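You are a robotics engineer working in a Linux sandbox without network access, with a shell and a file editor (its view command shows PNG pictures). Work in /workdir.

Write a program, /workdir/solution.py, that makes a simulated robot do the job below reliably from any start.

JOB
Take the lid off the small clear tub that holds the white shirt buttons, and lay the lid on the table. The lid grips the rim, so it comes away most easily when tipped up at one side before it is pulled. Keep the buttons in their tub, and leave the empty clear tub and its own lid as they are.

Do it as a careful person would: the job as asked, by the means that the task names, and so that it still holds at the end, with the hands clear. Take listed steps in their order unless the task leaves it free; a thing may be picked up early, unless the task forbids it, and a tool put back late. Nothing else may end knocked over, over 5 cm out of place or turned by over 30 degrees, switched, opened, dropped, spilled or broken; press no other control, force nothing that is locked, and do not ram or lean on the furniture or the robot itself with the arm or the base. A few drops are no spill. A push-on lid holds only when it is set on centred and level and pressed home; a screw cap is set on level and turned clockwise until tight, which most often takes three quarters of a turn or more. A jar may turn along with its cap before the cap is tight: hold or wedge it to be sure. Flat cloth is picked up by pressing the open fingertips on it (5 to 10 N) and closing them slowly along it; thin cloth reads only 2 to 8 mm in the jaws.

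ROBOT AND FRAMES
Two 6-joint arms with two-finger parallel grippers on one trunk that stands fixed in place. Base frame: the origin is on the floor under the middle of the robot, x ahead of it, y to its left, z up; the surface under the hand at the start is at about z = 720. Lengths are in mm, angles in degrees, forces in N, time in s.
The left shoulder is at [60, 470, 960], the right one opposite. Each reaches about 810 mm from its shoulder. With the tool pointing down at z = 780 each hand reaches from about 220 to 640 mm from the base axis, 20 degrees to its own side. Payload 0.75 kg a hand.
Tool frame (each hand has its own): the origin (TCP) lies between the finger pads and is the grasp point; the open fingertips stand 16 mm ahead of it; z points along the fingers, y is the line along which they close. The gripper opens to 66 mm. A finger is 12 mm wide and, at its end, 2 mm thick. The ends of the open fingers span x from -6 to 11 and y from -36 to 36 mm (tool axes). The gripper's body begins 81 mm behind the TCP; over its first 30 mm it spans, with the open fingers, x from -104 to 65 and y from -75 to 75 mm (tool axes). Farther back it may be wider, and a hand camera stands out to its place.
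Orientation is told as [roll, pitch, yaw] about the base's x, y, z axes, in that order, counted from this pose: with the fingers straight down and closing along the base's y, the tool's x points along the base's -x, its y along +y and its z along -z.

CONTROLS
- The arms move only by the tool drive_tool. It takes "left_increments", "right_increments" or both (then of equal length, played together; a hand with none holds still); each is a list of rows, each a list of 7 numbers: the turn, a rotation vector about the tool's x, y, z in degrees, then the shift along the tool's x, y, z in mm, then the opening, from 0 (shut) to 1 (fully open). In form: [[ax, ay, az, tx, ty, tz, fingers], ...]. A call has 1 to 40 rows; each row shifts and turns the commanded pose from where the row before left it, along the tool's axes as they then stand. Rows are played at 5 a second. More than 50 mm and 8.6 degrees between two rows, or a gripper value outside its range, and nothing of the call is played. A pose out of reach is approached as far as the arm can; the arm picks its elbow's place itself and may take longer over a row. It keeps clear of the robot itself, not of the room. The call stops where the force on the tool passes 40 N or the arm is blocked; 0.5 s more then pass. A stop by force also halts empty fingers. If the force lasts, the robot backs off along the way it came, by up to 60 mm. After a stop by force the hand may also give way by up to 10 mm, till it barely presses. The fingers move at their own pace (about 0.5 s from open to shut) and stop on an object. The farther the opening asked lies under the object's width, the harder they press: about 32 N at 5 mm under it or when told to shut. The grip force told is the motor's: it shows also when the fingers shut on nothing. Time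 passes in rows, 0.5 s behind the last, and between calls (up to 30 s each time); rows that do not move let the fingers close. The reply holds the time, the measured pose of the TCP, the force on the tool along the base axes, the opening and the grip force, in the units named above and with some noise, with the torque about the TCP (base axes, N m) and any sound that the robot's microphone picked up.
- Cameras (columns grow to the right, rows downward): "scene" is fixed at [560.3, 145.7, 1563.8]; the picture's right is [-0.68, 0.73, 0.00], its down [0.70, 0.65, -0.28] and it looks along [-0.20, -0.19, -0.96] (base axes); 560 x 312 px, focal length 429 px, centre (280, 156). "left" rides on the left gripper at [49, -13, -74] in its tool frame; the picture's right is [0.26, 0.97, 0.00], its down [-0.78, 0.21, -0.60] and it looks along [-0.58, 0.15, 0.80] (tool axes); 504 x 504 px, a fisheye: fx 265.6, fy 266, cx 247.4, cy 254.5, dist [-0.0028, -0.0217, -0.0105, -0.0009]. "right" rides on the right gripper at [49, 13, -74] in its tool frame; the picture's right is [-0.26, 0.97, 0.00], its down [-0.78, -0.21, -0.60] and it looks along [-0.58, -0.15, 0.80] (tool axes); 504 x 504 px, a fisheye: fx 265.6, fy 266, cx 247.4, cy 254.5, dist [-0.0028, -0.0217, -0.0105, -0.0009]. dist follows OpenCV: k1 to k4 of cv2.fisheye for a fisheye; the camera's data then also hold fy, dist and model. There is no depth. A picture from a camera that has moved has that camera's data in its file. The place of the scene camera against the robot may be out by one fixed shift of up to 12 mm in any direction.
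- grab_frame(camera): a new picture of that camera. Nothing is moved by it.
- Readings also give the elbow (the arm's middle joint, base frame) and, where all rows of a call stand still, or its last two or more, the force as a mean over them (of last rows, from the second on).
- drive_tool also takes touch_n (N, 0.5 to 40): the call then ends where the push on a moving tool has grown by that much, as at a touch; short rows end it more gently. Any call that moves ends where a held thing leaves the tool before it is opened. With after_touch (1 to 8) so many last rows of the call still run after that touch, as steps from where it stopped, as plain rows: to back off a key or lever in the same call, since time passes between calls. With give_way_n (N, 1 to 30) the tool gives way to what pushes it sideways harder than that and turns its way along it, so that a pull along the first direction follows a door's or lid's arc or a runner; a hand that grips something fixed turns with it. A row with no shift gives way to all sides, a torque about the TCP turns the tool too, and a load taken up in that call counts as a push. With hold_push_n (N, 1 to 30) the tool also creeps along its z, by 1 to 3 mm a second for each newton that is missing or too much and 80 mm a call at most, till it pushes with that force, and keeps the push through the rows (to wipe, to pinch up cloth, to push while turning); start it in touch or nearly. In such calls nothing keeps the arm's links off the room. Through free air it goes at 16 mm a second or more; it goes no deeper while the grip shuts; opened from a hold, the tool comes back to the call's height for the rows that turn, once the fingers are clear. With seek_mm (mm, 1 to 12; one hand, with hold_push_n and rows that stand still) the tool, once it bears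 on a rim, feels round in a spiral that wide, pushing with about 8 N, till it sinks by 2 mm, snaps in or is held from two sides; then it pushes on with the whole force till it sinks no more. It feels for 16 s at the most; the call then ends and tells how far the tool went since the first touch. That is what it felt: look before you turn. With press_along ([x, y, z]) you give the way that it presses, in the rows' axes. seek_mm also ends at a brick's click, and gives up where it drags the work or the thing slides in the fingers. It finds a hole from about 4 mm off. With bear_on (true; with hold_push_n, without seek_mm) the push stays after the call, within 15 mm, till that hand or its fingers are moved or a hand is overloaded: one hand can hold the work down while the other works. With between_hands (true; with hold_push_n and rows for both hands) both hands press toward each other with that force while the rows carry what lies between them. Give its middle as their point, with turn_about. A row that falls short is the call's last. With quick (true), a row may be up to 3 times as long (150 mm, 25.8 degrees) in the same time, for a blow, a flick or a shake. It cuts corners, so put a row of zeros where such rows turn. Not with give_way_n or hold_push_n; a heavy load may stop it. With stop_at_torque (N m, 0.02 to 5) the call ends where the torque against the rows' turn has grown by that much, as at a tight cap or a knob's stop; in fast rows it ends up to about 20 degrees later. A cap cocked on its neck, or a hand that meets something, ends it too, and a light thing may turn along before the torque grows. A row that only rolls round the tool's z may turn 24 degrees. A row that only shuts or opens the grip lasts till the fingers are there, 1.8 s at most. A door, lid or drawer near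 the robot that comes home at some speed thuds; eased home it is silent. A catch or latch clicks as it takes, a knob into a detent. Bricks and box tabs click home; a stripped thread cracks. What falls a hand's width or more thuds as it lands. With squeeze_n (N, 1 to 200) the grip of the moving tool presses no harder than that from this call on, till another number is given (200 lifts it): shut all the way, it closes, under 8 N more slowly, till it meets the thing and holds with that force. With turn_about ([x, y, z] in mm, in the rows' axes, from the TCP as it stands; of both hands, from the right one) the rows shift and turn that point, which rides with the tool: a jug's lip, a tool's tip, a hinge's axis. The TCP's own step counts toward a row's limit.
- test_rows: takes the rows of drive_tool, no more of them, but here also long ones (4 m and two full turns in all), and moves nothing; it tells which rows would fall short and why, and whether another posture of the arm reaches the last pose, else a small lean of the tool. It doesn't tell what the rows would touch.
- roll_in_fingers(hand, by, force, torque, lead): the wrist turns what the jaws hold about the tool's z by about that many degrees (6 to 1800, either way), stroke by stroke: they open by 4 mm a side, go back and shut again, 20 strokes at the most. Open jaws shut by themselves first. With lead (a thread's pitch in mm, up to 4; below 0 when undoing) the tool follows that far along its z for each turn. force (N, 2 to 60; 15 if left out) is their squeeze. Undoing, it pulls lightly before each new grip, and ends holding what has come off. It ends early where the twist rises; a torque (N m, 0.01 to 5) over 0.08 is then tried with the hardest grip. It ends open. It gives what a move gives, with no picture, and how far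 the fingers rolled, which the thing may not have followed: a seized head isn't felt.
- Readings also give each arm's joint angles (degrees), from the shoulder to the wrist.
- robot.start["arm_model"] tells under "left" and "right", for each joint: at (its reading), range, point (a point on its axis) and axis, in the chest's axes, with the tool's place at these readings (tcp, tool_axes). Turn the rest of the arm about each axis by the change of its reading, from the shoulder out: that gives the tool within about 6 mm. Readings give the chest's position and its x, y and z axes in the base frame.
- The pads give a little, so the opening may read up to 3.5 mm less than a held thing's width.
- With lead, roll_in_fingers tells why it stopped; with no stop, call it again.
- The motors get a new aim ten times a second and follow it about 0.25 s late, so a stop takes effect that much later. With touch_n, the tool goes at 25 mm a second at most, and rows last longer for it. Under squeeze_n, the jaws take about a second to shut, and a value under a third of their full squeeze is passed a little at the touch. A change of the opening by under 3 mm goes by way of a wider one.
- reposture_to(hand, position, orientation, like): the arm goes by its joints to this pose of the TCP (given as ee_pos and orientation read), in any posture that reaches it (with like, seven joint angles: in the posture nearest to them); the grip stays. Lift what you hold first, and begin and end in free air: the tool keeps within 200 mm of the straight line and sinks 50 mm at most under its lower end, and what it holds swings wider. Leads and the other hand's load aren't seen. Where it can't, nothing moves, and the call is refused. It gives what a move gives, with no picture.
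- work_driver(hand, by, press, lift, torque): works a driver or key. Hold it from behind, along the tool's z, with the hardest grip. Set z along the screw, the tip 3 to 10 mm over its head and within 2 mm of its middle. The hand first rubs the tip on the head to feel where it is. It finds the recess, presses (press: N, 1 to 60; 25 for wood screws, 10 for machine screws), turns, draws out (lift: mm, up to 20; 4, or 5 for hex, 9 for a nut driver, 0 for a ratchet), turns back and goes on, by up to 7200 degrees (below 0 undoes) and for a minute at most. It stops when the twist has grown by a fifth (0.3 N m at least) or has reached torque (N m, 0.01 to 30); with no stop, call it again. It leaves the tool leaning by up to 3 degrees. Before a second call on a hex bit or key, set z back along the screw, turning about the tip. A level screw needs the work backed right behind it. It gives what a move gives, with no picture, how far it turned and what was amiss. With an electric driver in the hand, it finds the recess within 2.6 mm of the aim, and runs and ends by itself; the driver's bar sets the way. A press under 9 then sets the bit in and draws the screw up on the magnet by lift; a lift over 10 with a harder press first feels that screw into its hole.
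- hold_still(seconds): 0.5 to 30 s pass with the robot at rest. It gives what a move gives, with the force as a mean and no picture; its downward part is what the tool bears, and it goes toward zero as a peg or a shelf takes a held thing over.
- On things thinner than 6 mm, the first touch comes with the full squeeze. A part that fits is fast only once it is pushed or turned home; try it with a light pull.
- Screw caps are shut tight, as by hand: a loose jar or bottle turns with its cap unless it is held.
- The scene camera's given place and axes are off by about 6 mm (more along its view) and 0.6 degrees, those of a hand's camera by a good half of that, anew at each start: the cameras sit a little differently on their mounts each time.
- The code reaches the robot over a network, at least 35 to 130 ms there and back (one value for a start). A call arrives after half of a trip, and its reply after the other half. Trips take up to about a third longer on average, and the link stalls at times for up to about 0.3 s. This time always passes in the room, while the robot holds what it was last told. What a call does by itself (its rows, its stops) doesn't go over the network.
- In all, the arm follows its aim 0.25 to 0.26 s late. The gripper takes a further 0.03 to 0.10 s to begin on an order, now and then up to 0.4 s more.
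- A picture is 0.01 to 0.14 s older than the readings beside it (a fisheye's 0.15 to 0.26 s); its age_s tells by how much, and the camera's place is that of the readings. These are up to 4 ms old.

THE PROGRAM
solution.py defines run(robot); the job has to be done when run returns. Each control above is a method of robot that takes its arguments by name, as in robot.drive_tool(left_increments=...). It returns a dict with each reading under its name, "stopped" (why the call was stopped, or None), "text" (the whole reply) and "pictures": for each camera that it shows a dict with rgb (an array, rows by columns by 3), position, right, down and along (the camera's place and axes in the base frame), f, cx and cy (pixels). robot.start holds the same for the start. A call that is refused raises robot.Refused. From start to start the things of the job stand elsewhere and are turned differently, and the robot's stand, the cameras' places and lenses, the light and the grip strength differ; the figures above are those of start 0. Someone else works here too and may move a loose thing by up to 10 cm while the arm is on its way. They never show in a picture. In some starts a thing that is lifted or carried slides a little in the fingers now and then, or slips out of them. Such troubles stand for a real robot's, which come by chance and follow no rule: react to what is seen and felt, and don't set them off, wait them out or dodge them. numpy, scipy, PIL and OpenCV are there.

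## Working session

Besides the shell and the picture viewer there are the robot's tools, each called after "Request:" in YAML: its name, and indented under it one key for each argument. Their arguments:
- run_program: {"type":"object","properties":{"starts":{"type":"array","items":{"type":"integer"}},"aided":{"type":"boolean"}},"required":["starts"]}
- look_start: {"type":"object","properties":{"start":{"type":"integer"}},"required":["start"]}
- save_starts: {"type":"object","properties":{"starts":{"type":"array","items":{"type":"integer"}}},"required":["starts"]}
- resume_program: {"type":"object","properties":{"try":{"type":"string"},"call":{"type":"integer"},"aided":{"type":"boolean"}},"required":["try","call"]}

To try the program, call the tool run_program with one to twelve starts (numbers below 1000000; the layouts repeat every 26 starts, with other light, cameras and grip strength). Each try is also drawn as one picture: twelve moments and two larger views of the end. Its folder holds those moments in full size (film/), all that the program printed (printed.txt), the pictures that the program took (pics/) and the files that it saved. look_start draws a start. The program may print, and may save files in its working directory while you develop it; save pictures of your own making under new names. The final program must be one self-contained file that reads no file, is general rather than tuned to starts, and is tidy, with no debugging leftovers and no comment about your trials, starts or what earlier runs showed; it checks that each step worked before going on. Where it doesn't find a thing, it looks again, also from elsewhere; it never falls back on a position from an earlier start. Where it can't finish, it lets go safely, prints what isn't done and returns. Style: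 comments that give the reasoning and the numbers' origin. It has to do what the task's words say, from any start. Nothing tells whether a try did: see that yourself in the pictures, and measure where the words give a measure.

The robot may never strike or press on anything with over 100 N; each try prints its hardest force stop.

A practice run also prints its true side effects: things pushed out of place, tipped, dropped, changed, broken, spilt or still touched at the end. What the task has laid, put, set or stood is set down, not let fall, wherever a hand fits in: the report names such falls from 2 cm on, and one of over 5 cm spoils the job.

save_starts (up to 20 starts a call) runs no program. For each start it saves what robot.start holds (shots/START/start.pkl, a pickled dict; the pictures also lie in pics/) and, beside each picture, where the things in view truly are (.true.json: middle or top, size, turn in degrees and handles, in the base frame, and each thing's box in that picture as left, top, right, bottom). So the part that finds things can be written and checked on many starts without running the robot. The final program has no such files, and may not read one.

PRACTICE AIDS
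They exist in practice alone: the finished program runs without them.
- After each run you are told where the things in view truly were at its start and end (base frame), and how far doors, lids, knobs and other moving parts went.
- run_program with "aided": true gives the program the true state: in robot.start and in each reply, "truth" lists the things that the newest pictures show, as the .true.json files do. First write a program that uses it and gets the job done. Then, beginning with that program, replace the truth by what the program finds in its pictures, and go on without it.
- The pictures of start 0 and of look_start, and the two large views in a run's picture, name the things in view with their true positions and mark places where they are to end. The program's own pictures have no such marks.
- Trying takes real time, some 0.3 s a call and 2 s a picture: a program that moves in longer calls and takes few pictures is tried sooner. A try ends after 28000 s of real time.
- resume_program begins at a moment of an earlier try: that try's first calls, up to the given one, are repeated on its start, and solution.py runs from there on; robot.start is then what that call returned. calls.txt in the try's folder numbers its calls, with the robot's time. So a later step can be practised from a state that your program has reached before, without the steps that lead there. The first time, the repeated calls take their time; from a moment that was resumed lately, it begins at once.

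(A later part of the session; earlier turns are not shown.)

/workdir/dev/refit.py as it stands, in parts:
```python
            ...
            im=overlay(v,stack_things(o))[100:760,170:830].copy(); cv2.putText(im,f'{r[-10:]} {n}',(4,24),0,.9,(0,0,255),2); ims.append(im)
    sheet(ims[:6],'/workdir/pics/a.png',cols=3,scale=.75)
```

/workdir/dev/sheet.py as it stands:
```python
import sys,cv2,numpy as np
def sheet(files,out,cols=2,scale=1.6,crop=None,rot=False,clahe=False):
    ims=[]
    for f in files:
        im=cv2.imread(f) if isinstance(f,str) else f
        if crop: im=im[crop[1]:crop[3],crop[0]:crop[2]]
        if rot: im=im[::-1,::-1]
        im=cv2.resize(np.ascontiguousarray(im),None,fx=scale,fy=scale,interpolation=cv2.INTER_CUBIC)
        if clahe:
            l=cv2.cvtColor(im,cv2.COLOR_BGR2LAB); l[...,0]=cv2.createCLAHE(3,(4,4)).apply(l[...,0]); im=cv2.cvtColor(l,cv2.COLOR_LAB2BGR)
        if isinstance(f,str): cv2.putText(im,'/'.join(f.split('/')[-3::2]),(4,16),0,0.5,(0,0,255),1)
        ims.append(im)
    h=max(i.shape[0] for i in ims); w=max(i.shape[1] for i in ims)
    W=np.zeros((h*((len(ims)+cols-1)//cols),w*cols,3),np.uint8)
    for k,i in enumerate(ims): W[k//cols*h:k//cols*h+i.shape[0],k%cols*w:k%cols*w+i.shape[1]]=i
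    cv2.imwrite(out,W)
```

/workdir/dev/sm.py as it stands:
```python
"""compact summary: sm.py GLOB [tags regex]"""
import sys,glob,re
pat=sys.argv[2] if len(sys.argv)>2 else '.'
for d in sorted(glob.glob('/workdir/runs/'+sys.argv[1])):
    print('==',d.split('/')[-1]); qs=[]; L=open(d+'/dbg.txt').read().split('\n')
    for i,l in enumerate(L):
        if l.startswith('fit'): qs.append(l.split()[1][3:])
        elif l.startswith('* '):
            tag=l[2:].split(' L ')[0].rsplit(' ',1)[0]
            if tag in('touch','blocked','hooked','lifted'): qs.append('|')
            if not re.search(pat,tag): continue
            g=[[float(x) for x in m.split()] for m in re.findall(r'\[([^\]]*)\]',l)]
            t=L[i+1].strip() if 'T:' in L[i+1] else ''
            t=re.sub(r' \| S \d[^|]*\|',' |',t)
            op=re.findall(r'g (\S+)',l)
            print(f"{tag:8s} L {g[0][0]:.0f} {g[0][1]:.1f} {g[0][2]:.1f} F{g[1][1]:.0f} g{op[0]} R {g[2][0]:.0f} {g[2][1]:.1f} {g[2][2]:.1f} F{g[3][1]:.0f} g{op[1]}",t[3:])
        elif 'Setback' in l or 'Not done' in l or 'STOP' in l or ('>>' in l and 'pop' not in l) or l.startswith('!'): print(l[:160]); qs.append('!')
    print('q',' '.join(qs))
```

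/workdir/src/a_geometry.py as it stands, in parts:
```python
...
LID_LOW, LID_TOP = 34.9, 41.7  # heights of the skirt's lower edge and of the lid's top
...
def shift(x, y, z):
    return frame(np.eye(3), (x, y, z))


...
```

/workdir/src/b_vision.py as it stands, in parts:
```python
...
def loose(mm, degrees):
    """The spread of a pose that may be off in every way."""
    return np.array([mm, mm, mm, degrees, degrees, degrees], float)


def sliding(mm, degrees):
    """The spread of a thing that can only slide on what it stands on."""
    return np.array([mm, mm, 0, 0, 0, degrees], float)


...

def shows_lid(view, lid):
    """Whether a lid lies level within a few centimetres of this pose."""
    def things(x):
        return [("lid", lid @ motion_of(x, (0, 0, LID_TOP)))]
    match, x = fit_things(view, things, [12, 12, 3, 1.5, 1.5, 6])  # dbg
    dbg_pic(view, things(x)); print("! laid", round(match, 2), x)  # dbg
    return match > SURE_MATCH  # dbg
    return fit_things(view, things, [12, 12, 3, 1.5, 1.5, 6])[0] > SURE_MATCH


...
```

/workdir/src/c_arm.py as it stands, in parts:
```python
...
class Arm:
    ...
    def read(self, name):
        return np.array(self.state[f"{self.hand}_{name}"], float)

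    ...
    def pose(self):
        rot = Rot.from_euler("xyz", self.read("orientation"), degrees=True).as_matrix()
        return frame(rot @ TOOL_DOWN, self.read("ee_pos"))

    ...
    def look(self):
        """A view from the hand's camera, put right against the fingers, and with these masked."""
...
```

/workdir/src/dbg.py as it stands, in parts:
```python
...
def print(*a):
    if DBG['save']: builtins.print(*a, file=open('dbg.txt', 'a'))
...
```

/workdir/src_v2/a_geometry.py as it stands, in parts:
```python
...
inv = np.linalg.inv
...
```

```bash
        left.glide(spot @ hook(35, 70, 50, dip=58))
        left.grip(FULL_OPENING, squeeze_n=200)
        dbg_rep(self, "laid")  # dbg
        if not shows_lid(left.look(), offset @ shift(0, 15, -LID_LOW) @ left.stack.tub):
            raise Trouble("the lid is not to be seen where it was laid")

    def check_lid_at(self, lid):
        self.left.jump(shift(*lid[:2, 3], TABLE_Z) @ tool_pose([0, 60, 150], -90, 70), LEFT_POSTURE)
        if not shows_lid(self.left.look(), self.left.stack.tub @ inv(self.place) @ lid):
            raise Trouble("the left camera shows no lid on the table there")

    def find_laid_lid(self):
        """Look for a lid lying flat on the table, clear of the tub, and confirm it from close by."""
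        lids = [lid for lid in find_lids(self.scene(), TABLE_Z - LID_LOW)
                if norm((lid - self.place)[:2, 3]) > LID[0]]
        if not any(self.worked(self.check_lid_at, lid) for lid in lids):
            raise Trouble("the lid is not to be seen on the table")

    def check_tub(self):
        self.right.stack = self.right.stack._replace(lid=None)
        self.watch(least=0.26)  # the lower tub by itself would match less

    # ---- the whole

    def remove_lid(self):
        """One attempt, which leaves out what earlier attempts have already achieved."""
        if self.holding():
            self.hold_up()
        else:
            self.find()
            if not self.state["lid_loose"]:
                self.approach()
                self.pry()
            self.block()
            self.take()
        self.lay()

    def retreat(self):
        """Take both hands away, each with a second try; return whether they got there."""
        return all([self.worked(arm.go_home) or self.worked(arm.go_home) for arm in (self.left, self.right)])


def run(robot):
    job = Job(robot)
    undone = []
    for _ in range(ATTEMPTS):
        if job.worked(job.remove_lid):
            if not job.worked(job.check_tub):
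                undone.append("the open tub could not be seen standing in its place")
            break
        if not job.holding():
            job.retreat()
            if job.lifted and job.worked(job.find_laid_lid):
                break
    else:
        if job.holding():
            job.worked(job.put_back)
        undone.append("the lid is not lying on the table" if job.lifted else "the lid is still on the tub")
    if not job.retreat():
        undone.append("a hand could not be taken away")
    job.scene()  # dbg
    print("Not done: " + "; ".join(undone) + "." if undone else "Done: the lid lies on the table.")
E
sed -i 's/stack_things(new)/new.things()/' dbg.py
cd ..; cat > mk.sh <<'E'
#!/bin/bash
cd /workdir/src
if [ "$1" = final ]; then cat a_geometry.py b_vision.py c_arm.py d_job.py | grep -v '# dbg$' > ../solution.py
else cat a_geometry.py b_vision.py c_arm.py dbg.py d_job.py $1 > ../solution.py; fi
python3 -m py_compile ../solution.py
E
sed -i "s/'TROUBLE' in l/'Setback' in l or 'Not done' in l/" dev/rise.py dev/sm.py
python3 - <<'E'
p='/workdir/dev/rise.py'; s=open(p).read()
s=s.replace("        last=l\n","        if l.startswith('jam'): out.append(l.strip())\n        last=l\n").replace("l.split()[1:6]","l.replace('[ ','[').split()[1:5]")
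open(p,'w').write(s)
E
./mk.sh; awk 'length>110' src/[a-d]_*.py | grep -v '# dbg'
```

```text
        right.glide(self.backstop(1.5), mm=2)  # puts back a lid that has slid this way, out of the hook's reach
```

```bash
cd /workdir; python3 - <<'E'
p='src/b_vision.py'; s=open(p).read()
s=s.replace('''def shows_lid(view, lid):
    """Whether a lid lies level within a few centimetres of this pose."""''','''def shows_lid(view, lid, spread):
    """Whether there is a lid by itself at about this pose."""''').replace("[12, 12, 3, 1.5, 1.5, 6]","spread")
open(p,'w').write(s)
p='src/d_job.py'; s=open(p).read()
s=s.replace('''        if not shows_lid(left.look(), offset @ shift(0, 15, -LID_LOW) @ left.stack.tub):''','''        lid = offset @ shift(0, 15, -LID_LOW) @ left.stack.tub
        if not shows_lid(left.look(), lid, loose(3, 1.5) + sliding(9, 4.5)):''')
s=s.replace("shows_lid(self.left.look(), self.left.stack.tub @ inv(self.place) @ lid)","shows_lid(self.left.look(), lid, loose(14, 3))")
s=s.replace("# puts back a lid that has slid this way, out of the hook's reach","# puts back a lid that has slid away from the hook's side")
open(p,'w').write(s)
E
./mk.sh
```

```text
(no output)
```

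Request:
run_program:
  starts: [137,138,139,140,141,142,143,144,145,146,147,148]

```text
start 137: the program ran to its end; ended at 154 s after 87 calls; force stops 0; side effects: none; picture: runs/033_start137/film.png
truly, at the start (base frame, mm): shirt button tub middle [560.0, 29.0, 782.0], turned 0.0 degrees; white table top [570.0, 115.0, 720.0], turned -90.0 degrees; shirt button tub lid middle [560.0, 29.0, 801.0], turned 0.0 degrees; 11 mm shirt button middle [544.0, 13.0, 766.0], turned -4.0 degrees; 11 mm shirt button middle [572.0, 11.0, 766.0], turned 41.0 degrees; 11 mm shirt button middle [560.0, 27.0, 766.0], turned 58.0 degrees; 11 mm shirt button middle [573.0, 29.0, 766.0], turned 41.0 degrees; 11 mm shirt button middle [576.0, 44.0, 766.0], turned 82.0 degrees; scale middle [432.0, -310.0, 729.0], turned -87.0 degrees; sorting tub lid middle [590.0, 30.0, 758.0], turned -90.0 degrees; sorting tub middle [590.0, 30.0, 740.0], turned -90.0 degrees; 15 mm domed button middle [486.0, 361.0, 727.0], turned -26.0 degrees; 12.5 mm flower button middle [506.0, 353.0, 730.0], turned 52.0 degrees; 15 mm flower button middle [496.0, 360.0, 726.0], turned 81.0 degrees; scale tare button middle [349.0, -369.0, 739.0], slid to -0.0 (shut 0.0, open 2.0); 15 mm domed button middle [499.0, 362.0, 729.0], turned 84.0 degrees
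truly, at the end (base frame, mm): shirt button tub middle [562.0, 21.0, 782.0], turned -1.0 degrees; white table top [570.0, 115.0, 720.0], turned -90.0 degrees; 11 mm shirt button middle [546.0, 4.0, 766.0], turned -5.0 degrees; 11 mm shirt button middle [559.0, 5.0, 766.0], turned 74.0 degrees; 11 mm shirt button middle [549.0, 23.0, 766.0], turned -8.0 degrees; shirt button tub lid middle [421.0, 39.0, 723.0], turned 2.0 degrees; 11 mm shirt button middle [574.0, 2.0, 766.0], turned 40.0 degrees; 11 mm shirt button middle [563.0, 18.0, 766.0], turned 57.0 degrees; 11 mm shirt button middle [550.0, 39.0, 766.0], turned -6.0 degrees; 11 mm shirt button middle [576.0, 20.0, 766.0], turned 40.0 degrees; 11 mm shirt button middle [563.0, 37.0, 766.0], turned 49.0 degrees; 11 mm shirt button middle [578.0, 34.0, 766.0], turned 81.0 degrees; scale middle [432.0, -310.0, 729.0], turned -87.0 degrees; sorting tub lid middle [590.0, 30.0, 758.0], turned -90.0 degrees; sorting tub middle [590.0, 30.0, 740.0], turned -90.0 degrees; 15 mm domed button middle [486.0, 361.0, 727.0], turned -26.0 degrees
truly, parts that move: scale tare button slides from 0 (shut) to 2 (open) mm: -0 at the start, -0 to -0 on the way, -0 at the end

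start 138: the program ran to its end; ended at 153 s after 84 calls; force stops 0; side effects: none; picture: runs/033_start138/film.png
truly, at the start (base frame, mm): shirt button tub middle [560.0, 79.0, 782.0], turned 0.0 degrees; white table top [570.0, 165.0, 720.0], turned -90.0 degrees; 12.5 mm flower button middle [506.0, 403.0, 730.0], turned 52.0 degrees; 15 mm domed button middle [486.0, 411.0, 727.0], turned -26.0 degrees; 15 mm domed button middle [499.0, 412.0, 729.0], turned 84.0 degrees; 12.5 mm button middle [508.0, 415.0, 730.0], turned -54.0 degrees; 10 mm button middle [526.0, 405.0, 731.0], turned -140.0 degrees; 15 mm flower button middle [496.0, 410.0, 726.0], turned 81.0 degrees; 15 mm button middle [498.0, 424.0, 730.0], turned 48.0 degrees; 12.5 mm button middle [512.0, 404.0, 726.0], turned 176.0 degrees; 12.5 mm domed button middle [540.0, 405.0, 734.0], turned -161.0 degrees; 10 mm button middle [486.0, 430.0, 728.0], turned -159.0 degrees; 12.5 mm button middle [535.0, 403.0, 729.0], turned 42.0 degrees; 15 mm flower button middle [515.0, 426.0, 730.0], turned 102.0 degrees; 12.5 mm button middle [520.0, 416.0, 728.0], turned -97.0 degrees; 12.5 mm button middle [524.0, 407.0, 726.0], turned 144.0 degrees
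truly, at the end (base frame, mm): shirt button tub middle [561.0, 81.0, 782.0], turned -2.0 degrees; white table top [570.0, 165.0, 720.0], turned -90.0 degrees; 12.5 mm flower button middle [506.0, 403.0, 730.0], turned 52.0 degrees; 15 mm domed button middle [486.0, 411.0, 727.0], turned -26.0 degrees; 15 mm domed button middle [499.0, 412.0, 729.0], turned 84.0 degrees; 12.5 mm button middle [508.0, 415.0, 730.0], turned -54.0 degrees; 15 mm flower button middle [496.0, 410.0, 726.0], turned 81.0 degrees; 10 mm button middle [526.0, 405.0, 731.0], turned -140.0 degrees; 15 mm button middle [498.0, 424.0, 730.0], turned 48.0 degrees; 12.5 mm button middle [512.0, 404.0, 726.0], turned 176.0 degrees; 10 mm button middle [486.0, 430.0, 728.0], turned -159.0 degrees; 15 mm flower button middle [515.0, 426.0, 730.0], turned 102.0 degrees; 12.5 mm button middle [520.0, 416.0, 728.0], turned -97.0 degrees; 12.5 mm button middle [494.0, 427.0, 726.0], turned -141.0 degrees; 12.5 mm button middle [524.0, 407.0, 726.0], turned 144.0 degrees; mixed button tub middle [543.0, 433.0, 745.0], turned -93.0 degrees
truly, parts that move: scale tare button slides from 0 (shut) to 2 (open) mm: -0 at the start, -0 to -0 on the way, -0 at the end

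start 139: the program ran to its end; ended at 159 s after 87 calls; force stops 0; side effects: none; picture: runs/033_start139/film.png
truly, at the start (base frame, mm): shirt button tub middle [560.0, 79.0, 782.0], turned 0.0 degrees; white table top [570.0, 165.0, 720.0], turned -90.0 degrees; shirt button tub lid middle [560.0, 79.0, 801.0], turned 0.0 degrees; 11 mm shirt button middle [562.0, 97.0, 766.0], turned 50.0 degrees; 11 mm shirt button middle [560.0, 77.0, 766.0], turned 58.0 degrees; sorting tub lid middle [590.0, 80.0, 758.0], turned -90.0 degrees; 15 mm domed button middle [485.0, 411.0, 727.0], turned -26.0 degrees; sorting tub middle [590.0, 80.0, 740.0], turned -90.0 degrees; 15 mm domed button middle [499.0, 413.0, 729.0], turned 84.0 degrees; 15 mm button middle [498.0, 424.0, 730.0], turned 48.0 degrees; 15 mm flower button middle [519.0, 437.0, 733.0], turned -81.0 degrees; mixed button tub middle [543.0, 433.0, 745.0], turned -93.0 degrees; 12.5 mm domed button middle [493.0, 452.0, 727.0], turned 167.0 degrees; 12.5 mm button middle [510.0, 457.0, 729.0], turned -85.0 degrees; mixed button tub lid middle [547.0, 437.0, 723.0], turned -93.0 degrees; scale tare button middle [447.0, -319.0, 739.0], slid to -0.0 (shut 0.0, open 2.0)
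truly, at the end (base frame, mm): shirt button tub middle [562.0, 75.0, 782.0], turned 0.0 degrees; white table top [570.0, 165.0, 720.0], turned -90.0 degrees; shirt button tub lid middle [425.0, 105.0, 723.0], turned 1.0 degrees; 11 mm shirt button middle [550.0, 93.0, 766.0], turned -6.0 degrees; 11 mm shirt button middle [559.0, 71.0, 778.0], turned 74.0 degrees; 11 mm shirt button middle [550.0, 78.0, 766.0], turned -8.0 degrees; 11 mm shirt button middle [564.0, 92.0, 766.0], turned 50.0 degrees; 11 mm shirt button middle [546.0, 59.0, 766.0], turned -4.0 degrees; 11 mm shirt button middle [563.0, 73.0, 766.0], turned 58.0 degrees; 11 mm shirt button middle [579.0, 89.0, 766.0], turned 82.0 degrees; 11 mm shirt button middle [576.0, 75.0, 766.0], turned 41.0 degrees; sorting tub lid middle [590.0, 80.0, 758.0], turned -90.0 degrees; sorting tub middle [590.0, 80.0, 740.0], turned -90.0 degrees; 10 mm button middle [486.0, 430.0, 728.0], turned -159.0 degrees; 12.5 mm flower button middle [486.0, 442.0, 728.0], turned -63.0 degrees; mixed button tub middle [543.0, 433.0, 745.0], turned -93.0 degrees
truly, parts that move: scale tare button slides from 0 (shut) to 2 (open) mm: -0 at the start, -0 to -0 on the way, -0 at the end

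start 140: the program ran to its end; ended at 159 s after 85 calls; force stops 0; side effects: none; picture: runs/033_start140/film.png
truly, at the start (base frame, mm): shirt button tub middle [560.0, 79.0, 782.0], turned 0.0 degrees; white table top [570.0, 165.0, 720.0], turned -90.0 degrees; scale tare button middle [487.0, -210.0, 739.0], slid to -0.0 (shut 0.0, open 2.0); shirt button tub lid middle [560.0, 79.0, 801.0], turned 0.0 degrees; thread spool middle [420.0, -301.0, 741.0], turned -90.0 degrees; 15 mm domed button middle [485.0, 411.0, 727.0], turned -26.0 degrees; 15 mm flower button middle [495.0, 410.0, 726.0], turned 81.0 degrees; 15 mm domed button middle [499.0, 413.0, 729.0], turned 84.0 degrees; scale middle [570.0, -151.0, 729.0], turned -87.0 degrees; 15 mm button middle [498.0, 424.0, 730.0], turned 48.0 degrees; 10 mm button middle [486.0, 430.0, 728.0], turned -159.0 degrees; 12.5 mm button middle [508.0, 415.0, 730.0], turned -53.0 degrees; 11 mm shirt button middle [572.0, 61.0, 766.0], turned 41.0 degrees; 12.5 mm flower button middle [486.0, 442.0, 728.0], turned -63.0 degrees; 12.5 mm button middle [520.0, 416.0, 728.0], turned -97.0 degrees; 12.5 mm domed button middle [540.0, 405.0, 734.0], turned -161.0 degrees
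truly, at the end (base frame, mm): shirt button tub middle [559.0, 82.0, 782.0], turned -1.0 degrees; white table top [570.0, 165.0, 720.0], turned -90.0 degrees; shirt button tub lid middle [421.0, 105.0, 723.0], turned 1.0 degrees; scale tare button middle [487.0, -210.0, 739.0], slid to -0.0 (shut 0.0, open 2.0); 11 mm shirt button middle [548.0, 100.0, 766.0], turned -6.0 degrees; 11 mm shirt button middle [547.0, 85.0, 766.0], turned -8.0 degrees; thread spool middle [420.0, -301.0, 741.0], turned -90.0 degrees; 11 mm shirt button middle [561.0, 99.0, 766.0], turned 49.0 degrees; 11 mm shirt button middle [543.0, 66.0, 766.0], turned -5.0 degrees; 11 mm shirt button middle [560.0, 79.0, 766.0], turned 57.0 degrees; 15 mm domed button middle [485.0, 411.0, 727.0], turned -26.0 degrees; 11 mm shirt button middle [576.0, 95.0, 766.0], turned 81.0 degrees; 11 mm shirt button middle [556.0, 66.0, 766.0], turned 73.0 degrees; 15 mm domed button middle [499.0, 413.0, 729.0], turned 84.0 degrees; 11 mm shirt button middle [573.0, 81.0, 766.0], turned 40.0 degrees; 15 mm button middle [498.0, 424.0, 730.0], turned 48.0 degrees
truly, parts that move: scale tare button slides from 0 (shut) to 2 (open) mm: -0 at the start, -0 to -0 on the way, -0 at the end

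start 141: the program ran to its end; ended at 153 s after 86 calls; force stops 0; side effects: none; picture: runs/033_start141/film.png
truly, at the start (base frame, mm): shirt button tub middle [560.0, 79.0, 782.0], turned 0.0 degrees; white table top [570.0, 165.0, 720.0], turned -90.0 degrees; scale middle [380.0, -260.0, 729.0], turned -87.0 degrees; scale tare button middle [297.0, -319.0, 739.0], slid to -0.0 (shut 0.0, open 2.0); shirt button tub lid middle [560.0, 79.0, 801.0], turned 0.0 degrees; sorting tub lid middle [590.0, 80.0, 758.0], turned -90.0 degrees; sorting tub middle [590.0, 80.0, 740.0], turned -90.0 degrees; mixed button tub middle [543.0, 433.0, 745.0], turned -93.0 degrees; thread spool middle [230.0, -410.0, 741.0], turned -90.0 degrees; mixed button tub lid middle [547.0, 437.0, 723.0], turned -93.0 degrees; 12.5 mm button middle [471.0, 516.0, 722.0], turned -70.0 degrees; 12.5 mm button middle [492.0, 538.0, 722.0], turned -90.0 degrees
truly, at the end (base frame, mm): shirt button tub middle [561.0, 73.0, 782.0], turned -2.0 degrees; white table top [570.0, 165.0, 720.0], turned -90.0 degrees; shirt button tub lid middle [422.0, 94.0, 723.0], turned -6.0 degrees; scale middle [380.0, -260.0, 729.0], turned -87.0 degrees; scale tare button middle [297.0, -319.0, 739.0], slid to -0.0 (shut 0.0, open 2.0); 11 mm shirt button middle [545.0, 56.0, 766.0], turned -6.0 degrees; 11 mm shirt button middle [548.0, 76.0, 766.0], turned -10.0 degrees; 11 mm shirt button middle [558.0, 56.0, 766.0], turned 72.0 degrees; 11 mm shirt button middle [550.0, 91.0, 766.0], turned -8.0 degrees; 11 mm shirt button middle [562.0, 70.0, 766.0], turned 56.0 degrees; 11 mm shirt button middle [573.0, 53.0, 766.0], turned 39.0 degrees; 11 mm shirt button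 middle [575.0, 71.0, 766.0], turned 39.0 degrees; 11 mm shirt button middle [566.0, 106.0, 766.0], turned 48.0 degrees; 15 mm domed button middle [486.0, 411.0, 727.0], turned -26.0 degrees; 11 mm shirt button middle [580.0, 100.0, 766.0], turned 79.0 degrees; 15 mm flower button middle [496.0, 410.0, 726.0], turned 81.0 degrees
truly, parts that move: scale tare button slides from 0 (shut) to 2 (open) mm: -0 at the start, -0 to -0 on the way, -0 at the end; bottom left notions cabinet drawer slides from 0 (shut) to 125 (open) mm: 0 at the start, 0 to 0 on the way, 0 at the end

start 142: the program ran to its end; ended at 150 s after 85 calls; force stops 0; side effects: none; picture: runs/033_start142/film.png
truly, at the start (base frame, mm): shirt button tub middle [560.0, 29.0, 782.0], turned 0.0 degrees; white table top [570.0, 115.0, 720.0], turned -90.0 degrees; scale middle [466.0, -310.0, 729.0], turned -87.0 degrees; scale tare button middle [383.0, -370.0, 739.0], slid to -0.0 (shut 0.0, open 2.0); shirt button tub lid middle [560.0, 29.0, 801.0], turned 0.0 degrees; 11 mm shirt button middle [544.0, 13.0, 766.0], turned -4.0 degrees; 15 mm domed button middle [486.0, 361.0, 727.0], turned -26.0 degrees; 11 mm shirt button middle [557.0, 14.0, 766.0], turned 74.0 degrees; 15 mm domed button middle [499.0, 362.0, 729.0], turned 84.0 degrees; 15 mm button middle [498.0, 374.0, 730.0], turned 48.0 degrees; 11 mm shirt button middle [547.0, 32.0, 766.0], turned -8.0 degrees; 11 mm shirt button middle [572.0, 11.0, 766.0], turned 41.0 degrees; 11 mm shirt button middle [560.0, 27.0, 766.0], turned 58.0 degrees; 15 mm flower button middle [531.0, 373.0, 731.0], turned -61.0 degrees; 15 mm flower button middle [519.0, 387.0, 733.0], turned -81.0 degrees; mixed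 button tub middle [543.0, 383.0, 745.0], turned -93.0 degrees
truly, at the end (base frame, mm): shirt button tub middle [561.0, 23.0, 782.0], turned -2.0 degrees; white table top [570.0, 115.0, 720.0], turned -90.0 degrees; scale middle [466.0, -310.0, 729.0], turned -87.0 degrees; scale tare button middle [383.0, -370.0, 739.0], slid to -0.0 (shut 0.0, open 2.0); 11 mm shirt button middle [545.0, 6.0, 766.0], turned -6.0 degrees; 11 mm shirt button middle [558.0, 7.0, 766.0], turned 73.0 degrees; 15 mm domed button middle [486.0, 361.0, 727.0], turned -26.0 degrees; 15 mm domed button middle [499.0, 362.0, 729.0], turned 84.0 degrees; 15 mm flower button middle [496.0, 360.0, 726.0], turned 81.0 degrees; shirt button tub lid middle [422.0, 49.0, 723.0], turned -3.0 degrees; 15 mm button middle [498.0, 374.0, 730.0], turned 48.0 degrees; 11 mm shirt button middle [549.0, 26.0, 766.0], turned -10.0 degrees; 11 mm shirt button middle [573.0, 4.0, 766.0], turned 39.0 degrees; 10 mm button middle [486.0, 380.0, 728.0], turned -159.0 degrees; 11 mm shirt button middle [562.0, 20.0, 766.0], turned 56.0 degrees; 12.5 mm button middle [494.0, 377.0, 726.0], turned -141.0 degrees
truly, parts that move: scale tare button slides from 0 (shut) to 2 (open) mm: -0 at the start, -0 to -0 on the way, -0 at the end

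start 143: the program ran to its end; ended at 153 s after 86 calls; force stops 0; side effects: none; picture: runs/033_start143/film.png
truly, at the start (base frame, mm): shirt button tub middle [560.0, 79.0, 782.0], turned 0.0 degrees; white table top [570.0, 165.0, 720.0], turned -90.0 degrees; shirt button tub lid middle [560.0, 79.0, 801.0], turned 0.0 degrees; 11 mm shirt button middle [547.0, 82.0, 766.0], turned -8.0 degrees; 11 mm shirt button middle [562.0, 97.0, 766.0], turned 50.0 degrees; 11 mm shirt button middle [544.0, 63.0, 766.0], turned -4.0 degrees; 11 mm shirt button middle [560.0, 77.0, 766.0], turned 58.0 degrees; 11 mm shirt button middle [557.0, 64.0, 766.0], turned 74.0 degrees; 11 mm shirt button middle [576.0, 94.0, 766.0], turned 82.0 degrees; 11 mm shirt button middle [573.0, 79.0, 766.0], turned 41.0 degrees; scale tare button middle [544.0, -320.0, 739.0], slid to -0.0 (shut 0.0, open 2.0); 11 mm shirt button middle [572.0, 61.0, 766.0], turned 41.0 degrees; sorting tub lid middle [590.0, 80.0, 758.0], turned -90.0 degrees; scale middle [627.0, -260.0, 729.0], turned -87.0 degrees; sorting tub middle [590.0, 80.0, 740.0], turned -90.0 degrees; thread spool middle [477.0, -410.0, 741.0], turned -90.0 degrees
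truly, at the end (base frame, mm): shirt button tub middle [559.0, 76.0, 782.0], turned -1.0 degrees; white table top [570.0, 165.0, 720.0], turned -90.0 degrees; shirt button tub lid middle [418.0, 97.0, 723.0], turned 0.0 degrees; 11 mm shirt button middle [552.0, 87.0, 766.0], turned -6.0 degrees; 11 mm shirt button middle [549.0, 51.0, 766.0], turned -2.0 degrees; 11 mm shirt button middle [551.0, 72.0, 766.0], turned -10.0 degrees; scale tare button middle [544.0, -320.0, 739.0], slid to -0.0 (shut 0.0, open 2.0); 11 mm shirt button middle [565.0, 88.0, 766.0], turned 51.0 degrees; 11 mm shirt button middle [560.0, 52.0, 766.0], turned 73.0 degrees; 11 mm shirt button middle [564.0, 67.0, 766.0], turned 59.0 degrees; 11 mm shirt button middle [575.0, 51.0, 766.0], turned 43.0 degrees; 11 mm shirt button middle [580.0, 84.0, 766.0], turned 81.0 degrees; 11 mm shirt button middle [576.0, 70.0, 766.0], turned 42.0 degrees; sorting tub lid middle [590.0, 80.0, 758.0], turned -90.0 degrees; scale middle [627.0, -260.0, 729.0], turned -87.0 degrees; thread spool middle [477.0, -410.0, 741.0], turned -90.0 degrees
truly, parts that move: scale tare button slides from 0 (shut) to 2 (open) mm: -0 at the start, -0 to -0 on the way, -0 at the end

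start 144: the program ran to its end; ended at 238 s after 130 calls; force stops 0; side effects: none; picture: runs/033_start144/film.png
truly, at the start (base frame, mm): shirt button tub middle [560.0, 79.0, 782.0], turned 0.0 degrees; white table top [570.0, 165.0, 720.0], turned -90.0 degrees; 12.5 mm flower button middle [506.0, 403.0, 730.0], turned 52.0 degrees; 10 mm button middle [526.0, 405.0, 731.0], turned -140.0 degrees; 12.5 mm domed button middle [540.0, 405.0, 734.0], turned -161.0 degrees; 12.5 mm button middle [535.0, 403.0, 729.0], turned 42.0 degrees; 12.5 mm button middle [512.0, 404.0, 726.0], turned 176.0 degrees; 15 mm domed button middle [486.0, 411.0, 727.0], turned -26.0 degrees; 15 mm domed button middle [499.0, 412.0, 729.0], turned 84.0 degrees; 12.5 mm button middle [508.0, 415.0, 730.0], turned -54.0 degrees; 15 mm flower button middle [496.0, 410.0, 726.0], turned 81.0 degrees; 15 mm flower button middle [561.0, 402.0, 732.0], turned -62.0 degrees; 12.5 mm button middle [524.0, 407.0, 726.0], turned 144.0 degrees; 15 mm domed button middle [547.0, 408.0, 732.0], turned 43.0 degrees; 12.5 mm button middle [520.0, 416.0, 728.0], turned -97.0 degrees; 15 mm button middle [498.0, 424.0, 730.0], turned 48.0 degrees
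truly, at the end (base frame, mm): shirt button tub middle [561.0, 75.0, 782.0], turned -2.0 degrees; white table top [570.0, 165.0, 720.0], turned -90.0 degrees; 12.5 mm flower button middle [506.0, 403.0, 730.0], turned 52.0 degrees; 10 mm button middle [526.0, 405.0, 731.0], turned -140.0 degrees; 12.5 mm button middle [512.0, 404.0, 726.0], turned 176.0 degrees; 15 mm domed button middle [486.0, 411.0, 727.0], turned -26.0 degrees; 15 mm domed button middle [499.0, 412.0, 729.0], turned 84.0 degrees; 15 mm flower button middle [496.0, 410.0, 726.0], turned 81.0 degrees; 12.5 mm button middle [508.0, 415.0, 730.0], turned -54.0 degrees; 12.5 mm button middle [524.0, 407.0, 726.0], turned 144.0 degrees; 12.5 mm button middle [520.0, 416.0, 728.0], turned -97.0 degrees; 15 mm button middle [498.0, 424.0, 730.0], turned 48.0 degrees; 15 mm flower button middle [515.0, 426.0, 730.0], turned 102.0 degrees; 15 mm flower button middle [531.0, 423.0, 731.0], turned -61.0 degrees; mixed button tub middle [543.0, 433.0, 745.0], turned -93.0 degrees; 10 mm button middle [486.0, 430.0, 728.0], turned -159.0 degrees
truly, parts that move: scale tare button slides from 0 (shut) to 2 (open) mm: -0 at the start, -0 to -0 on the way, -0 at the end

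start 145: the program ran to its end; ended at 151 s after 86 calls; force stops 0; side effects: none; picture: runs/033_start145/film.png
truly, at the start (base frame, mm): shirt button tub middle [560.0, 79.0, 782.0], turned 0.0 degrees; white table top [570.0, 165.0, 720.0], turned -90.0 degrees; 12.5 mm flower button middle [505.0, 403.0, 730.0], turned 52.0 degrees; 15 mm domed button middle [485.0, 411.0, 727.0], turned -26.0 degrees; 15 mm domed button middle [499.0, 413.0, 729.0], turned 84.0 degrees; 15 mm flower button middle [495.0, 410.0, 726.0], turned 81.0 degrees; 10 mm button middle [526.0, 405.0, 731.0], turned -140.0 degrees; 12.5 mm button middle [508.0, 415.0, 730.0], turned -53.0 degrees; 12.5 mm button middle [512.0, 405.0, 726.0], turned 176.0 degrees; 15 mm button middle [498.0, 424.0, 730.0], turned 48.0 degrees; 12.5 mm domed button middle [540.0, 405.0, 734.0], turned -161.0 degrees; 10 mm button middle [486.0, 430.0, 728.0], turned -159.0 degrees; 12.5 mm button middle [524.0, 407.0, 726.0], turned 144.0 degrees; 12.5 mm button middle [520.0, 416.0, 728.0], turned -97.0 degrees; 15 mm flower button middle [515.0, 426.0, 730.0], turned 102.0 degrees; 15 mm domed button middle [547.0, 408.0, 732.0], turned 43.0 degrees
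truly, at the end (base frame, mm): shirt button tub middle [562.0, 78.0, 782.0], turned -3.0 degrees; white table top [570.0, 165.0, 720.0], turned -90.0 degrees; 12.5 mm flower button middle [505.0, 403.0, 730.0], turned 52.0 degrees; 15 mm domed button middle [485.0, 411.0, 727.0], turned -26.0 degrees; 15 mm domed button middle [499.0, 413.0, 729.0], turned 84.0 degrees; 15 mm flower button middle [495.0, 410.0, 726.0], turned 81.0 degrees; 12.5 mm button middle [508.0, 415.0, 730.0], turned -53.0 degrees; 10 mm button middle [526.0, 405.0, 731.0], turned -140.0 degrees; 12.5 mm button middle [512.0, 405.0, 726.0], turned 176.0 degrees; 15 mm button middle [498.0, 424.0, 730.0], turned 48.0 degrees; 12.5 mm domed button middle [540.0, 405.0, 734.0], turned -161.0 degrees; 10 mm button middle [486.0, 430.0, 728.0], turned -159.0 degrees; 12.5 mm button middle [535.0, 403.0, 729.0], turned 42.0 degrees; 12.5 mm button middle [524.0, 407.0, 726.0], turned 144.0 degrees; 12.5 mm button middle [520.0, 416.0, 728.0], turned -97.0 degrees; 12.5 mm button middle [494.0, 427.0, 726.0], turned -141.0 degrees

start 146: the program ran to its end; ended at 168 s after 93 calls; force stops 0; side effects: none; picture: runs/033_start146/film.png
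truly, at the start (base frame, mm): shirt button tub middle [560.0, 79.0, 782.0], turned 0.0 degrees; white table top [570.0, 165.0, 720.0], turned -90.0 degrees; shirt button tub lid middle [560.0, 79.0, 801.0], turned 0.0 degrees; 11 mm shirt button middle [547.0, 82.0, 766.0], turned -8.0 degrees; sorting tub lid middle [590.0, 80.0, 758.0], turned -90.0 degrees; sorting tub middle [590.0, 80.0, 740.0], turned -90.0 degrees; 15 mm domed button middle [486.0, 411.0, 727.0], turned -26.0 degrees; 15 mm domed button middle [499.0, 412.0, 729.0], turned 84.0 degrees; 12.5 mm button middle [508.0, 415.0, 730.0], turned -54.0 degrees; 15 mm button middle [498.0, 424.0, 730.0], turned 48.0 degrees; 12.5 mm domed button middle [540.0, 405.0, 734.0], turned -161.0 degrees; 12.5 mm button middle [520.0, 416.0, 728.0], turned -97.0 degrees; 15 mm flower button middle [515.0, 426.0, 730.0], turned 102.0 degrees; 15 mm flower button middle [531.0, 423.0, 731.0], turned -61.0 degrees; 12.5 mm flower button middle [495.0, 440.0, 726.0], turned 36.0 degrees; 15 mm flower button middle [519.0, 437.0, 733.0], turned -81.0 degrees
truly, at the end (base frame, mm): shirt button tub middle [560.0, 76.0, 782.0], turned -1.0 degrees; white table top [570.0, 165.0, 720.0], turned -90.0 degrees; shirt button tub lid middle [419.0, 97.0, 723.0], turned -1.0 degrees; 11 mm shirt button middle [549.0, 94.0, 766.0], turned -6.0 degrees; 11 mm shirt button middle [548.0, 79.0, 766.0], turned -9.0 degrees; 11 mm shirt button middle [563.0, 93.0, 766.0], turned 49.0 degrees; 11 mm shirt button middle [545.0, 60.0, 766.0], turned -5.0 degrees; 11 mm shirt button middle [562.0, 74.0, 766.0], turned 57.0 degrees; 11 mm shirt button middle [558.0, 60.0, 766.0], turned 73.0 degrees; 11 mm shirt button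 middle [578.0, 89.0, 766.0], turned 81.0 degrees; 11 mm shirt button middle [575.0, 75.0, 766.0], turned 40.0 degrees; 11 mm shirt button middle [573.0, 57.0, 766.0], turned 40.0 degrees; sorting tub lid middle [590.0, 80.0, 758.0], turned -90.0 degrees; sorting tub middle [590.0, 81.0, 740.0], turned -90.0 degrees; 15 mm domed button middle [486.0, 411.0, 727.0], turned -26.0 degrees; 15 mm domed button middle [499.0, 412.0, 729.0], turned 84.0 degrees
truly, parts that move: scale tare button slides from 0 (shut) to 2 (open) mm: -0 at the start, -0 to -0 on the way, -0 at the end

start 147: the program ran to its end; ended at 154 s after 88 calls; force stops 0; side effects: none; picture: runs/033_start147/film.png
truly, at the start (base frame, mm): shirt button tub middle [560.0, 79.0, 782.0], turned 0.0 degrees; white table top [570.0, 165.0, 720.0], turned -90.0 degrees; shirt button tub lid middle [560.0, 79.0, 801.0], turned 0.0 degrees; sorting tub lid middle [590.0, 80.0, 758.0], turned -90.0 degrees; scale middle [412.0, -260.0, 729.0], turned -87.0 degrees; 15 mm domed button middle [485.0, 411.0, 727.0], turned -26.0 degrees; 12.5 mm flower button middle [505.0, 403.0, 730.0], turned 52.0 degrees; scale tare button middle [329.0, -319.0, 739.0], slid to -0.0 (shut 0.0, open 2.0); sorting tub middle [590.0, 80.0, 740.0], turned -90.0 degrees; 15 mm domed button middle [499.0, 413.0, 729.0], turned 84.0 degrees; 12.5 mm button middle [508.0, 415.0, 730.0], turned -53.0 degrees; 15 mm button middle [498.0, 424.0, 730.0], turned 48.0 degrees; 10 mm button middle [486.0, 430.0, 728.0], turned -159.0 degrees; 12.5 mm domed button middle [540.0, 405.0, 734.0], turned -161.0 degrees; 15 mm flower button middle [515.0, 426.0, 730.0], turned 102.0 degrees; 12.5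 mm flower button middle [486.0, 442.0, 728.0], turned -63.0 degrees
truly, at the end (base frame, mm): shirt button tub middle [566.0, 73.0, 782.0], turned -1.0 degrees; white table top [570.0, 165.0, 720.0], turned -90.0 degrees; shirt button tub lid middle [436.0, 96.0, 723.0], turned 0.0 degrees; 11 mm shirt button middle [554.0, 91.0, 766.0], turned -6.0 degrees; 11 mm shirt button middle [553.0, 75.0, 766.0], turned -8.0 degrees; 11 mm shirt button middle [568.0, 90.0, 766.0], turned 50.0 degrees; 11 mm shirt button middle [567.0, 71.0, 766.0], turned 57.0 degrees; 11 mm shirt button middle [583.0, 86.0, 766.0], turned 81.0 degrees; 11 mm shirt button middle [580.0, 72.0, 766.0], turned 40.0 degrees; 11 mm shirt button middle [579.0, 54.0, 766.0], turned 40.0 degrees; sorting tub lid middle [590.0, 80.0, 758.0], turned -90.0 degrees; scale middle [412.0, -260.0, 729.0], turned -87.0 degrees; 15 mm domed button middle [485.0, 411.0, 727.0], turned -26.0 degrees; 12.5 mm flower button middle [505.0, 403.0, 730.0], turned 52.0 degrees; scale tare button middle [329.0, -319.0, 739.0], slid to -0.0 (shut 0.0, open 2.0); 15 mm domed button middle [499.0, 413.0, 729.0], turned 84.0 degrees
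truly, parts that move: scale tare button slides from 0 (shut) to 2 (open) mm: -0 at the start, -0 to -0 on the way, -0 at the end; third left notions cabinet drawer slides from 0 (shut) to 125 (open) mm: 0 at the start, 0 to 0 on the way, 0 at the end

start 148: the program ran to its end; ended at 160 s after 87 calls; force stops 0; side effects: none; picture: runs/033_start148/film.png
truly, at the start (base frame, mm): shirt button tub middle [560.0, 29.0, 782.0], turned 0.0 degrees; white table top [570.0, 115.0, 720.0], turned -90.0 degrees; shirt button tub lid middle [560.0, 29.0, 801.0], turned 0.0 degrees; 15 mm domed button middle [486.0, 361.0, 727.0], turned -26.0 degrees; 12.5 mm flower button middle [506.0, 353.0, 730.0], turned 52.0 degrees; 15 mm domed button middle [499.0, 362.0, 729.0], turned 84.0 degrees; 15 mm flower button middle [496.0, 360.0, 726.0], turned 81.0 degrees; 15 mm button middle [498.0, 374.0, 730.0], turned 48.0 degrees; 12.5 mm button middle [508.0, 365.0, 730.0], turned -54.0 degrees; 10 mm button middle [486.0, 380.0, 728.0], turned -159.0 degrees; 12.5 mm button middle [512.0, 354.0, 726.0], turned 176.0 degrees; 10 mm button middle [526.0, 355.0, 731.0], turned -140.0 degrees; sorting tub lid middle [590.0, 30.0, 758.0], turned -90.0 degrees; 12.5 mm button middle [494.0, 377.0, 726.0], turned -141.0 degrees; 12.5 mm domed button middle [540.0, 355.0, 734.0], turned -161.0 degrees; 12.5 mm button middle [524.0, 357.0, 726.0], turned 144.0 degrees
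truly, at the end (base frame, mm): shirt button tub middle [564.0, 27.0, 782.0], turned 0.0 degrees; white table top [570.0, 115.0, 720.0], turned -90.0 degrees; 11 mm shirt button middle [549.0, 10.0, 766.0], turned -4.0 degrees; 11 mm shirt button middle [562.0, 10.0, 766.0], turned 75.0 degrees; shirt button tub lid middle [425.0, 42.0, 723.0], turned 1.0 degrees; 11 mm shirt button middle [551.0, 29.0, 766.0], turned -7.0 degrees; 11 mm shirt button middle [577.0, 8.0, 766.0], turned 42.0 degrees; 11 mm shirt button middle [565.0, 24.0, 766.0], turned 58.0 degrees; 15 mm domed button middle [486.0, 361.0, 727.0], turned -26.0 degrees; 12.5 mm flower button middle [506.0, 353.0, 730.0], turned 52.0 degrees; 11 mm shirt button middle [552.0, 45.0, 766.0], turned -5.0 degrees; 15 mm domed button middle [499.0, 362.0, 729.0], turned 84.0 degrees; 15 mm flower button middle [496.0, 360.0, 726.0], turned 81.0 degrees; 11 mm shirt button middle [578.0, 26.0, 766.0], turned 41.0 degrees; 15 mm button middle [498.0, 374.0, 730.0], turned 48.0 degrees; 12.5 mm button middle [508.0, 365.0, 730.0], turned -54.0 degrees
truly, parts that move: scale tare button slides from 0 (shut) to 2 (open) mm: -0 at the start, -0 to -0 on the way, -0 at the end
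```

```bash
cd /workdir; python3 dev/rise.py '033*' | cut -c1-260
```

```text
033_start137 z0 14,21 rise 4,4 11,11 13,12 pop@20 14,7 F13,-15 jam -0.4 pinch 2.1 laid 0.43 [8.4 -2.4 
     q 43 20 52 32 37 41 35 35 36 37 44 44 34
033_start138 z0 16,19 rise 6,8 14,15 14,17 pop@12 13,12 F11,-14 jam 0.1 pinch 2.4 laid 0.43 [-0.2 -0.3 
     q 39 24 49 33 39 44 38 40 32 40 42 40 32
033_start139 z0 17,17 rise 7,6 12,10 12,14 pop@20 14,10 F13,-11 jam 0.8 pinch 1.8 laid 0.45 [2. 0.1 
     q 39 21 44 35 39 33 36 38 35 35 46 46 35
033_start140 z0 19,18 rise 8,5 13,11 13,14 pop@16 13,10 F10,-15 jam -1.0 pinch 3.4 laid 0.45 [-3.3 -5.7 
     q 43 17 49 33 40 29 38 38 38 38 40 39 32
033_start141 z0 20,17 rise 4,4 12,8 13,10 pop@16 14,5 F14,-16 jam 0.4 pinch 2.2 laid 0.41 [2.1 -5.4 
     q 39 17 42 30 37 33 36 32 33 41 39 38 34
033_start142 z0 16,17 rise 6,2 13,6 15,9 pop@16 15,3 F14,-15 jam 1.0 pinch 2.3 laid 0.4 [-2.9 -2.4 
     q 36 21 34 35 36 29 36 40 39 40 41 40 32
033_start143 z0 17,17 rise 8,4 15,12 16,14 pop@20 16,9 F13,-11 jam 0.0 pinch 2.2 laid 0.37 [3.9 -1.1 
     q 30 20 47 36 40 39 36 32 34 35 38 41 34
033_start144 z0 16,20 rise 7,2 15,9 15,10 pop@16 17,5 F14,-16 jam 1.8 pinch 0.0 Setback: the jaws did not shut on the lid's panel jam 0.0 pinch 3.1 laid 0.45 [-5.9 -6.8 
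     q 39 22 42 32 38 35 38 36 33 32 48 39 39 23 39 31 34 33 34 46 46 33
033_start145 z0 18,16 rise 4,5 12,11 12,13 pop@20 12,7 F11,-10 jam 0.0 pinch 3.1 laid 0.45 [-3.6 2.9 
     q 42 23 48 34 34 39 32 27 34 30 35 40 37 34
033_start146 z0 16,17 rise 5,6 14,14 14,17 pop@20 14,13 F12,-14 jam 0.2 pinch 2.0 laid 0.4 [7.2 4.2 
     q 30 25 22 17 27 32 21 27 33 23 26 31 28 29 31 26 28 28
033_start147 z0 17,18 rise 6,8 13,15 14,19 pop@24 14,13 F13,-15 jam 1.2 pinch 2.2 laid 0.46 [6.5 -9. 
     q 41 24 43 31 40 40 38 25 30 34 39 41 41 34
033_start148 z0 17,21 rise 11,4 14,9 16,13 pop@16 16,8 F14,-14 jam 2.3 pinch 1.9 laid 0.41 [14.5 -0.7 
     q 33 22 46 33 38 36 32 27 28 33 34 42 44 30
```

```bash
cd /workdir; python3 - <<'E'
import cv2,glob,numpy as np,sys
sys.path.insert(0,'dev')
from sheet import *
d='runs/033_start139'
fs=sorted(glob.glob(d+'/pics/*.png'))
print([f.split('/')[-1] for f in fs])
ims=[]
for f in fs[-7:]:
    im=cv2.imread(f)
    if 'scene' in f: im=cv2.resize(im[190:312,230:352],(500,500),interpolation=cv2.INTER_CUBIC)
    else: im=cv2.resize(im[40:370,90:420],(500,500),interpolation=cv2.INTER_CUBIC)
    cv2.putText(im,f.split('/')[-1],(4,24),0,.7,(0,0,255),2); ims.append(im)
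sheet(ims,'pics/a.png',cols=4,scale=.75)
E
python3 dev/sm.py '033_start139' | cut -c1-100
```

```text
['000_left.png', '000_right.png', '000_scene.png', '001_scene.png', '004_left.png', '007_left.png', '009_right.png', '012_right.png', '014_left.png', '018_right.png', '023_right.png', '052_right.png', '055_right.png', '066_left.png', '070_left.png', '085_scene.png', '095_left.png', '099_right.png', '110_scene.png']
== 033_start139
touch    L 18 53.3 16.8 F1 g33.8 R -2 -53.8 17.4 F4 g8.6 
5N       L 19 54.7 24.0 F5 g34.2 R -1 -49.5 22.9 F-6 g8.6 
8N       L 20 56.5 28.9 F8 g34.2 R -1 -45.6 27.6 F-10 g8.3 
full     L 20 57.0 29.2 F12 g34.2 R -1 -44.0 31.1 F-14 g8.3 
pried    L 20 56.5 31.3 F13 g34.6 R -4 -43.3 27.0 F-11 g23.0 
off      L 21 85.3 34.5 F-6 g33.8 R -3 -65.6 29.6 F11 g23.8 
nudged   L 20 85.7 37.7 F-3 g33.8 R -3 -55.4 35.0 F-12 g11.5 
blocked  L 20 85.7 38.7 F-3 g33.8 R -4 -67.2 37.3 F2 g11.5 
under    L 4 54.0 27.8 F6 g29.9 R -3 -67.6 38.1 F1 g11.5 
hooked   L 4 52.2 55.5 F-3 g29.9 R -3 -67.5 38.3 F1 g11.5 
half     L 5 29.6 62.6 F6 g29.9 R -3 -67.5 38.5 F1 g11.5 
tipped   L 4 16.7 67.9 F7 g29.9 R -3 -67.6 38.5 F0 g11.5 
narrow   L 5 15.9 68.8 F5 g11.2 R -3 -67.6 38.8 F1 g11.5 
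pinched  L 6 15.3 73.9 F4 g1.8 R -5 -83.5 44.0 F12 g11.5 
lifted   L 5 16.5 97.1 F-5 g1.8 R -5 -84.0 44.4 F9 g11.5 
! spot [420. 100.] 0.0
far edge down L -136 26.1 18.9 F5 g1.8 R -5 -84.2 45.6 F8 g11.5 
lowered  L -134 46.7 -30.9 F6 g50.4 R -5 -84.1 46.8 F4 g11.5 
out      L -133 94.6 -28.7 F2 g50.4 R -4 -84.0 47.9 F4 g11.5 
laid     L -138 114.1 26.0 F-5 g65.9 R -4 -83.8 48.6 F4 g11.5 
! laid 0.45 [ 2.   0.1  4.3 -0.5 -1.5  0.4]
q 39 21 44 35 39 33 36 38 | 35 35 | 46 46 | | ! ! 35
```

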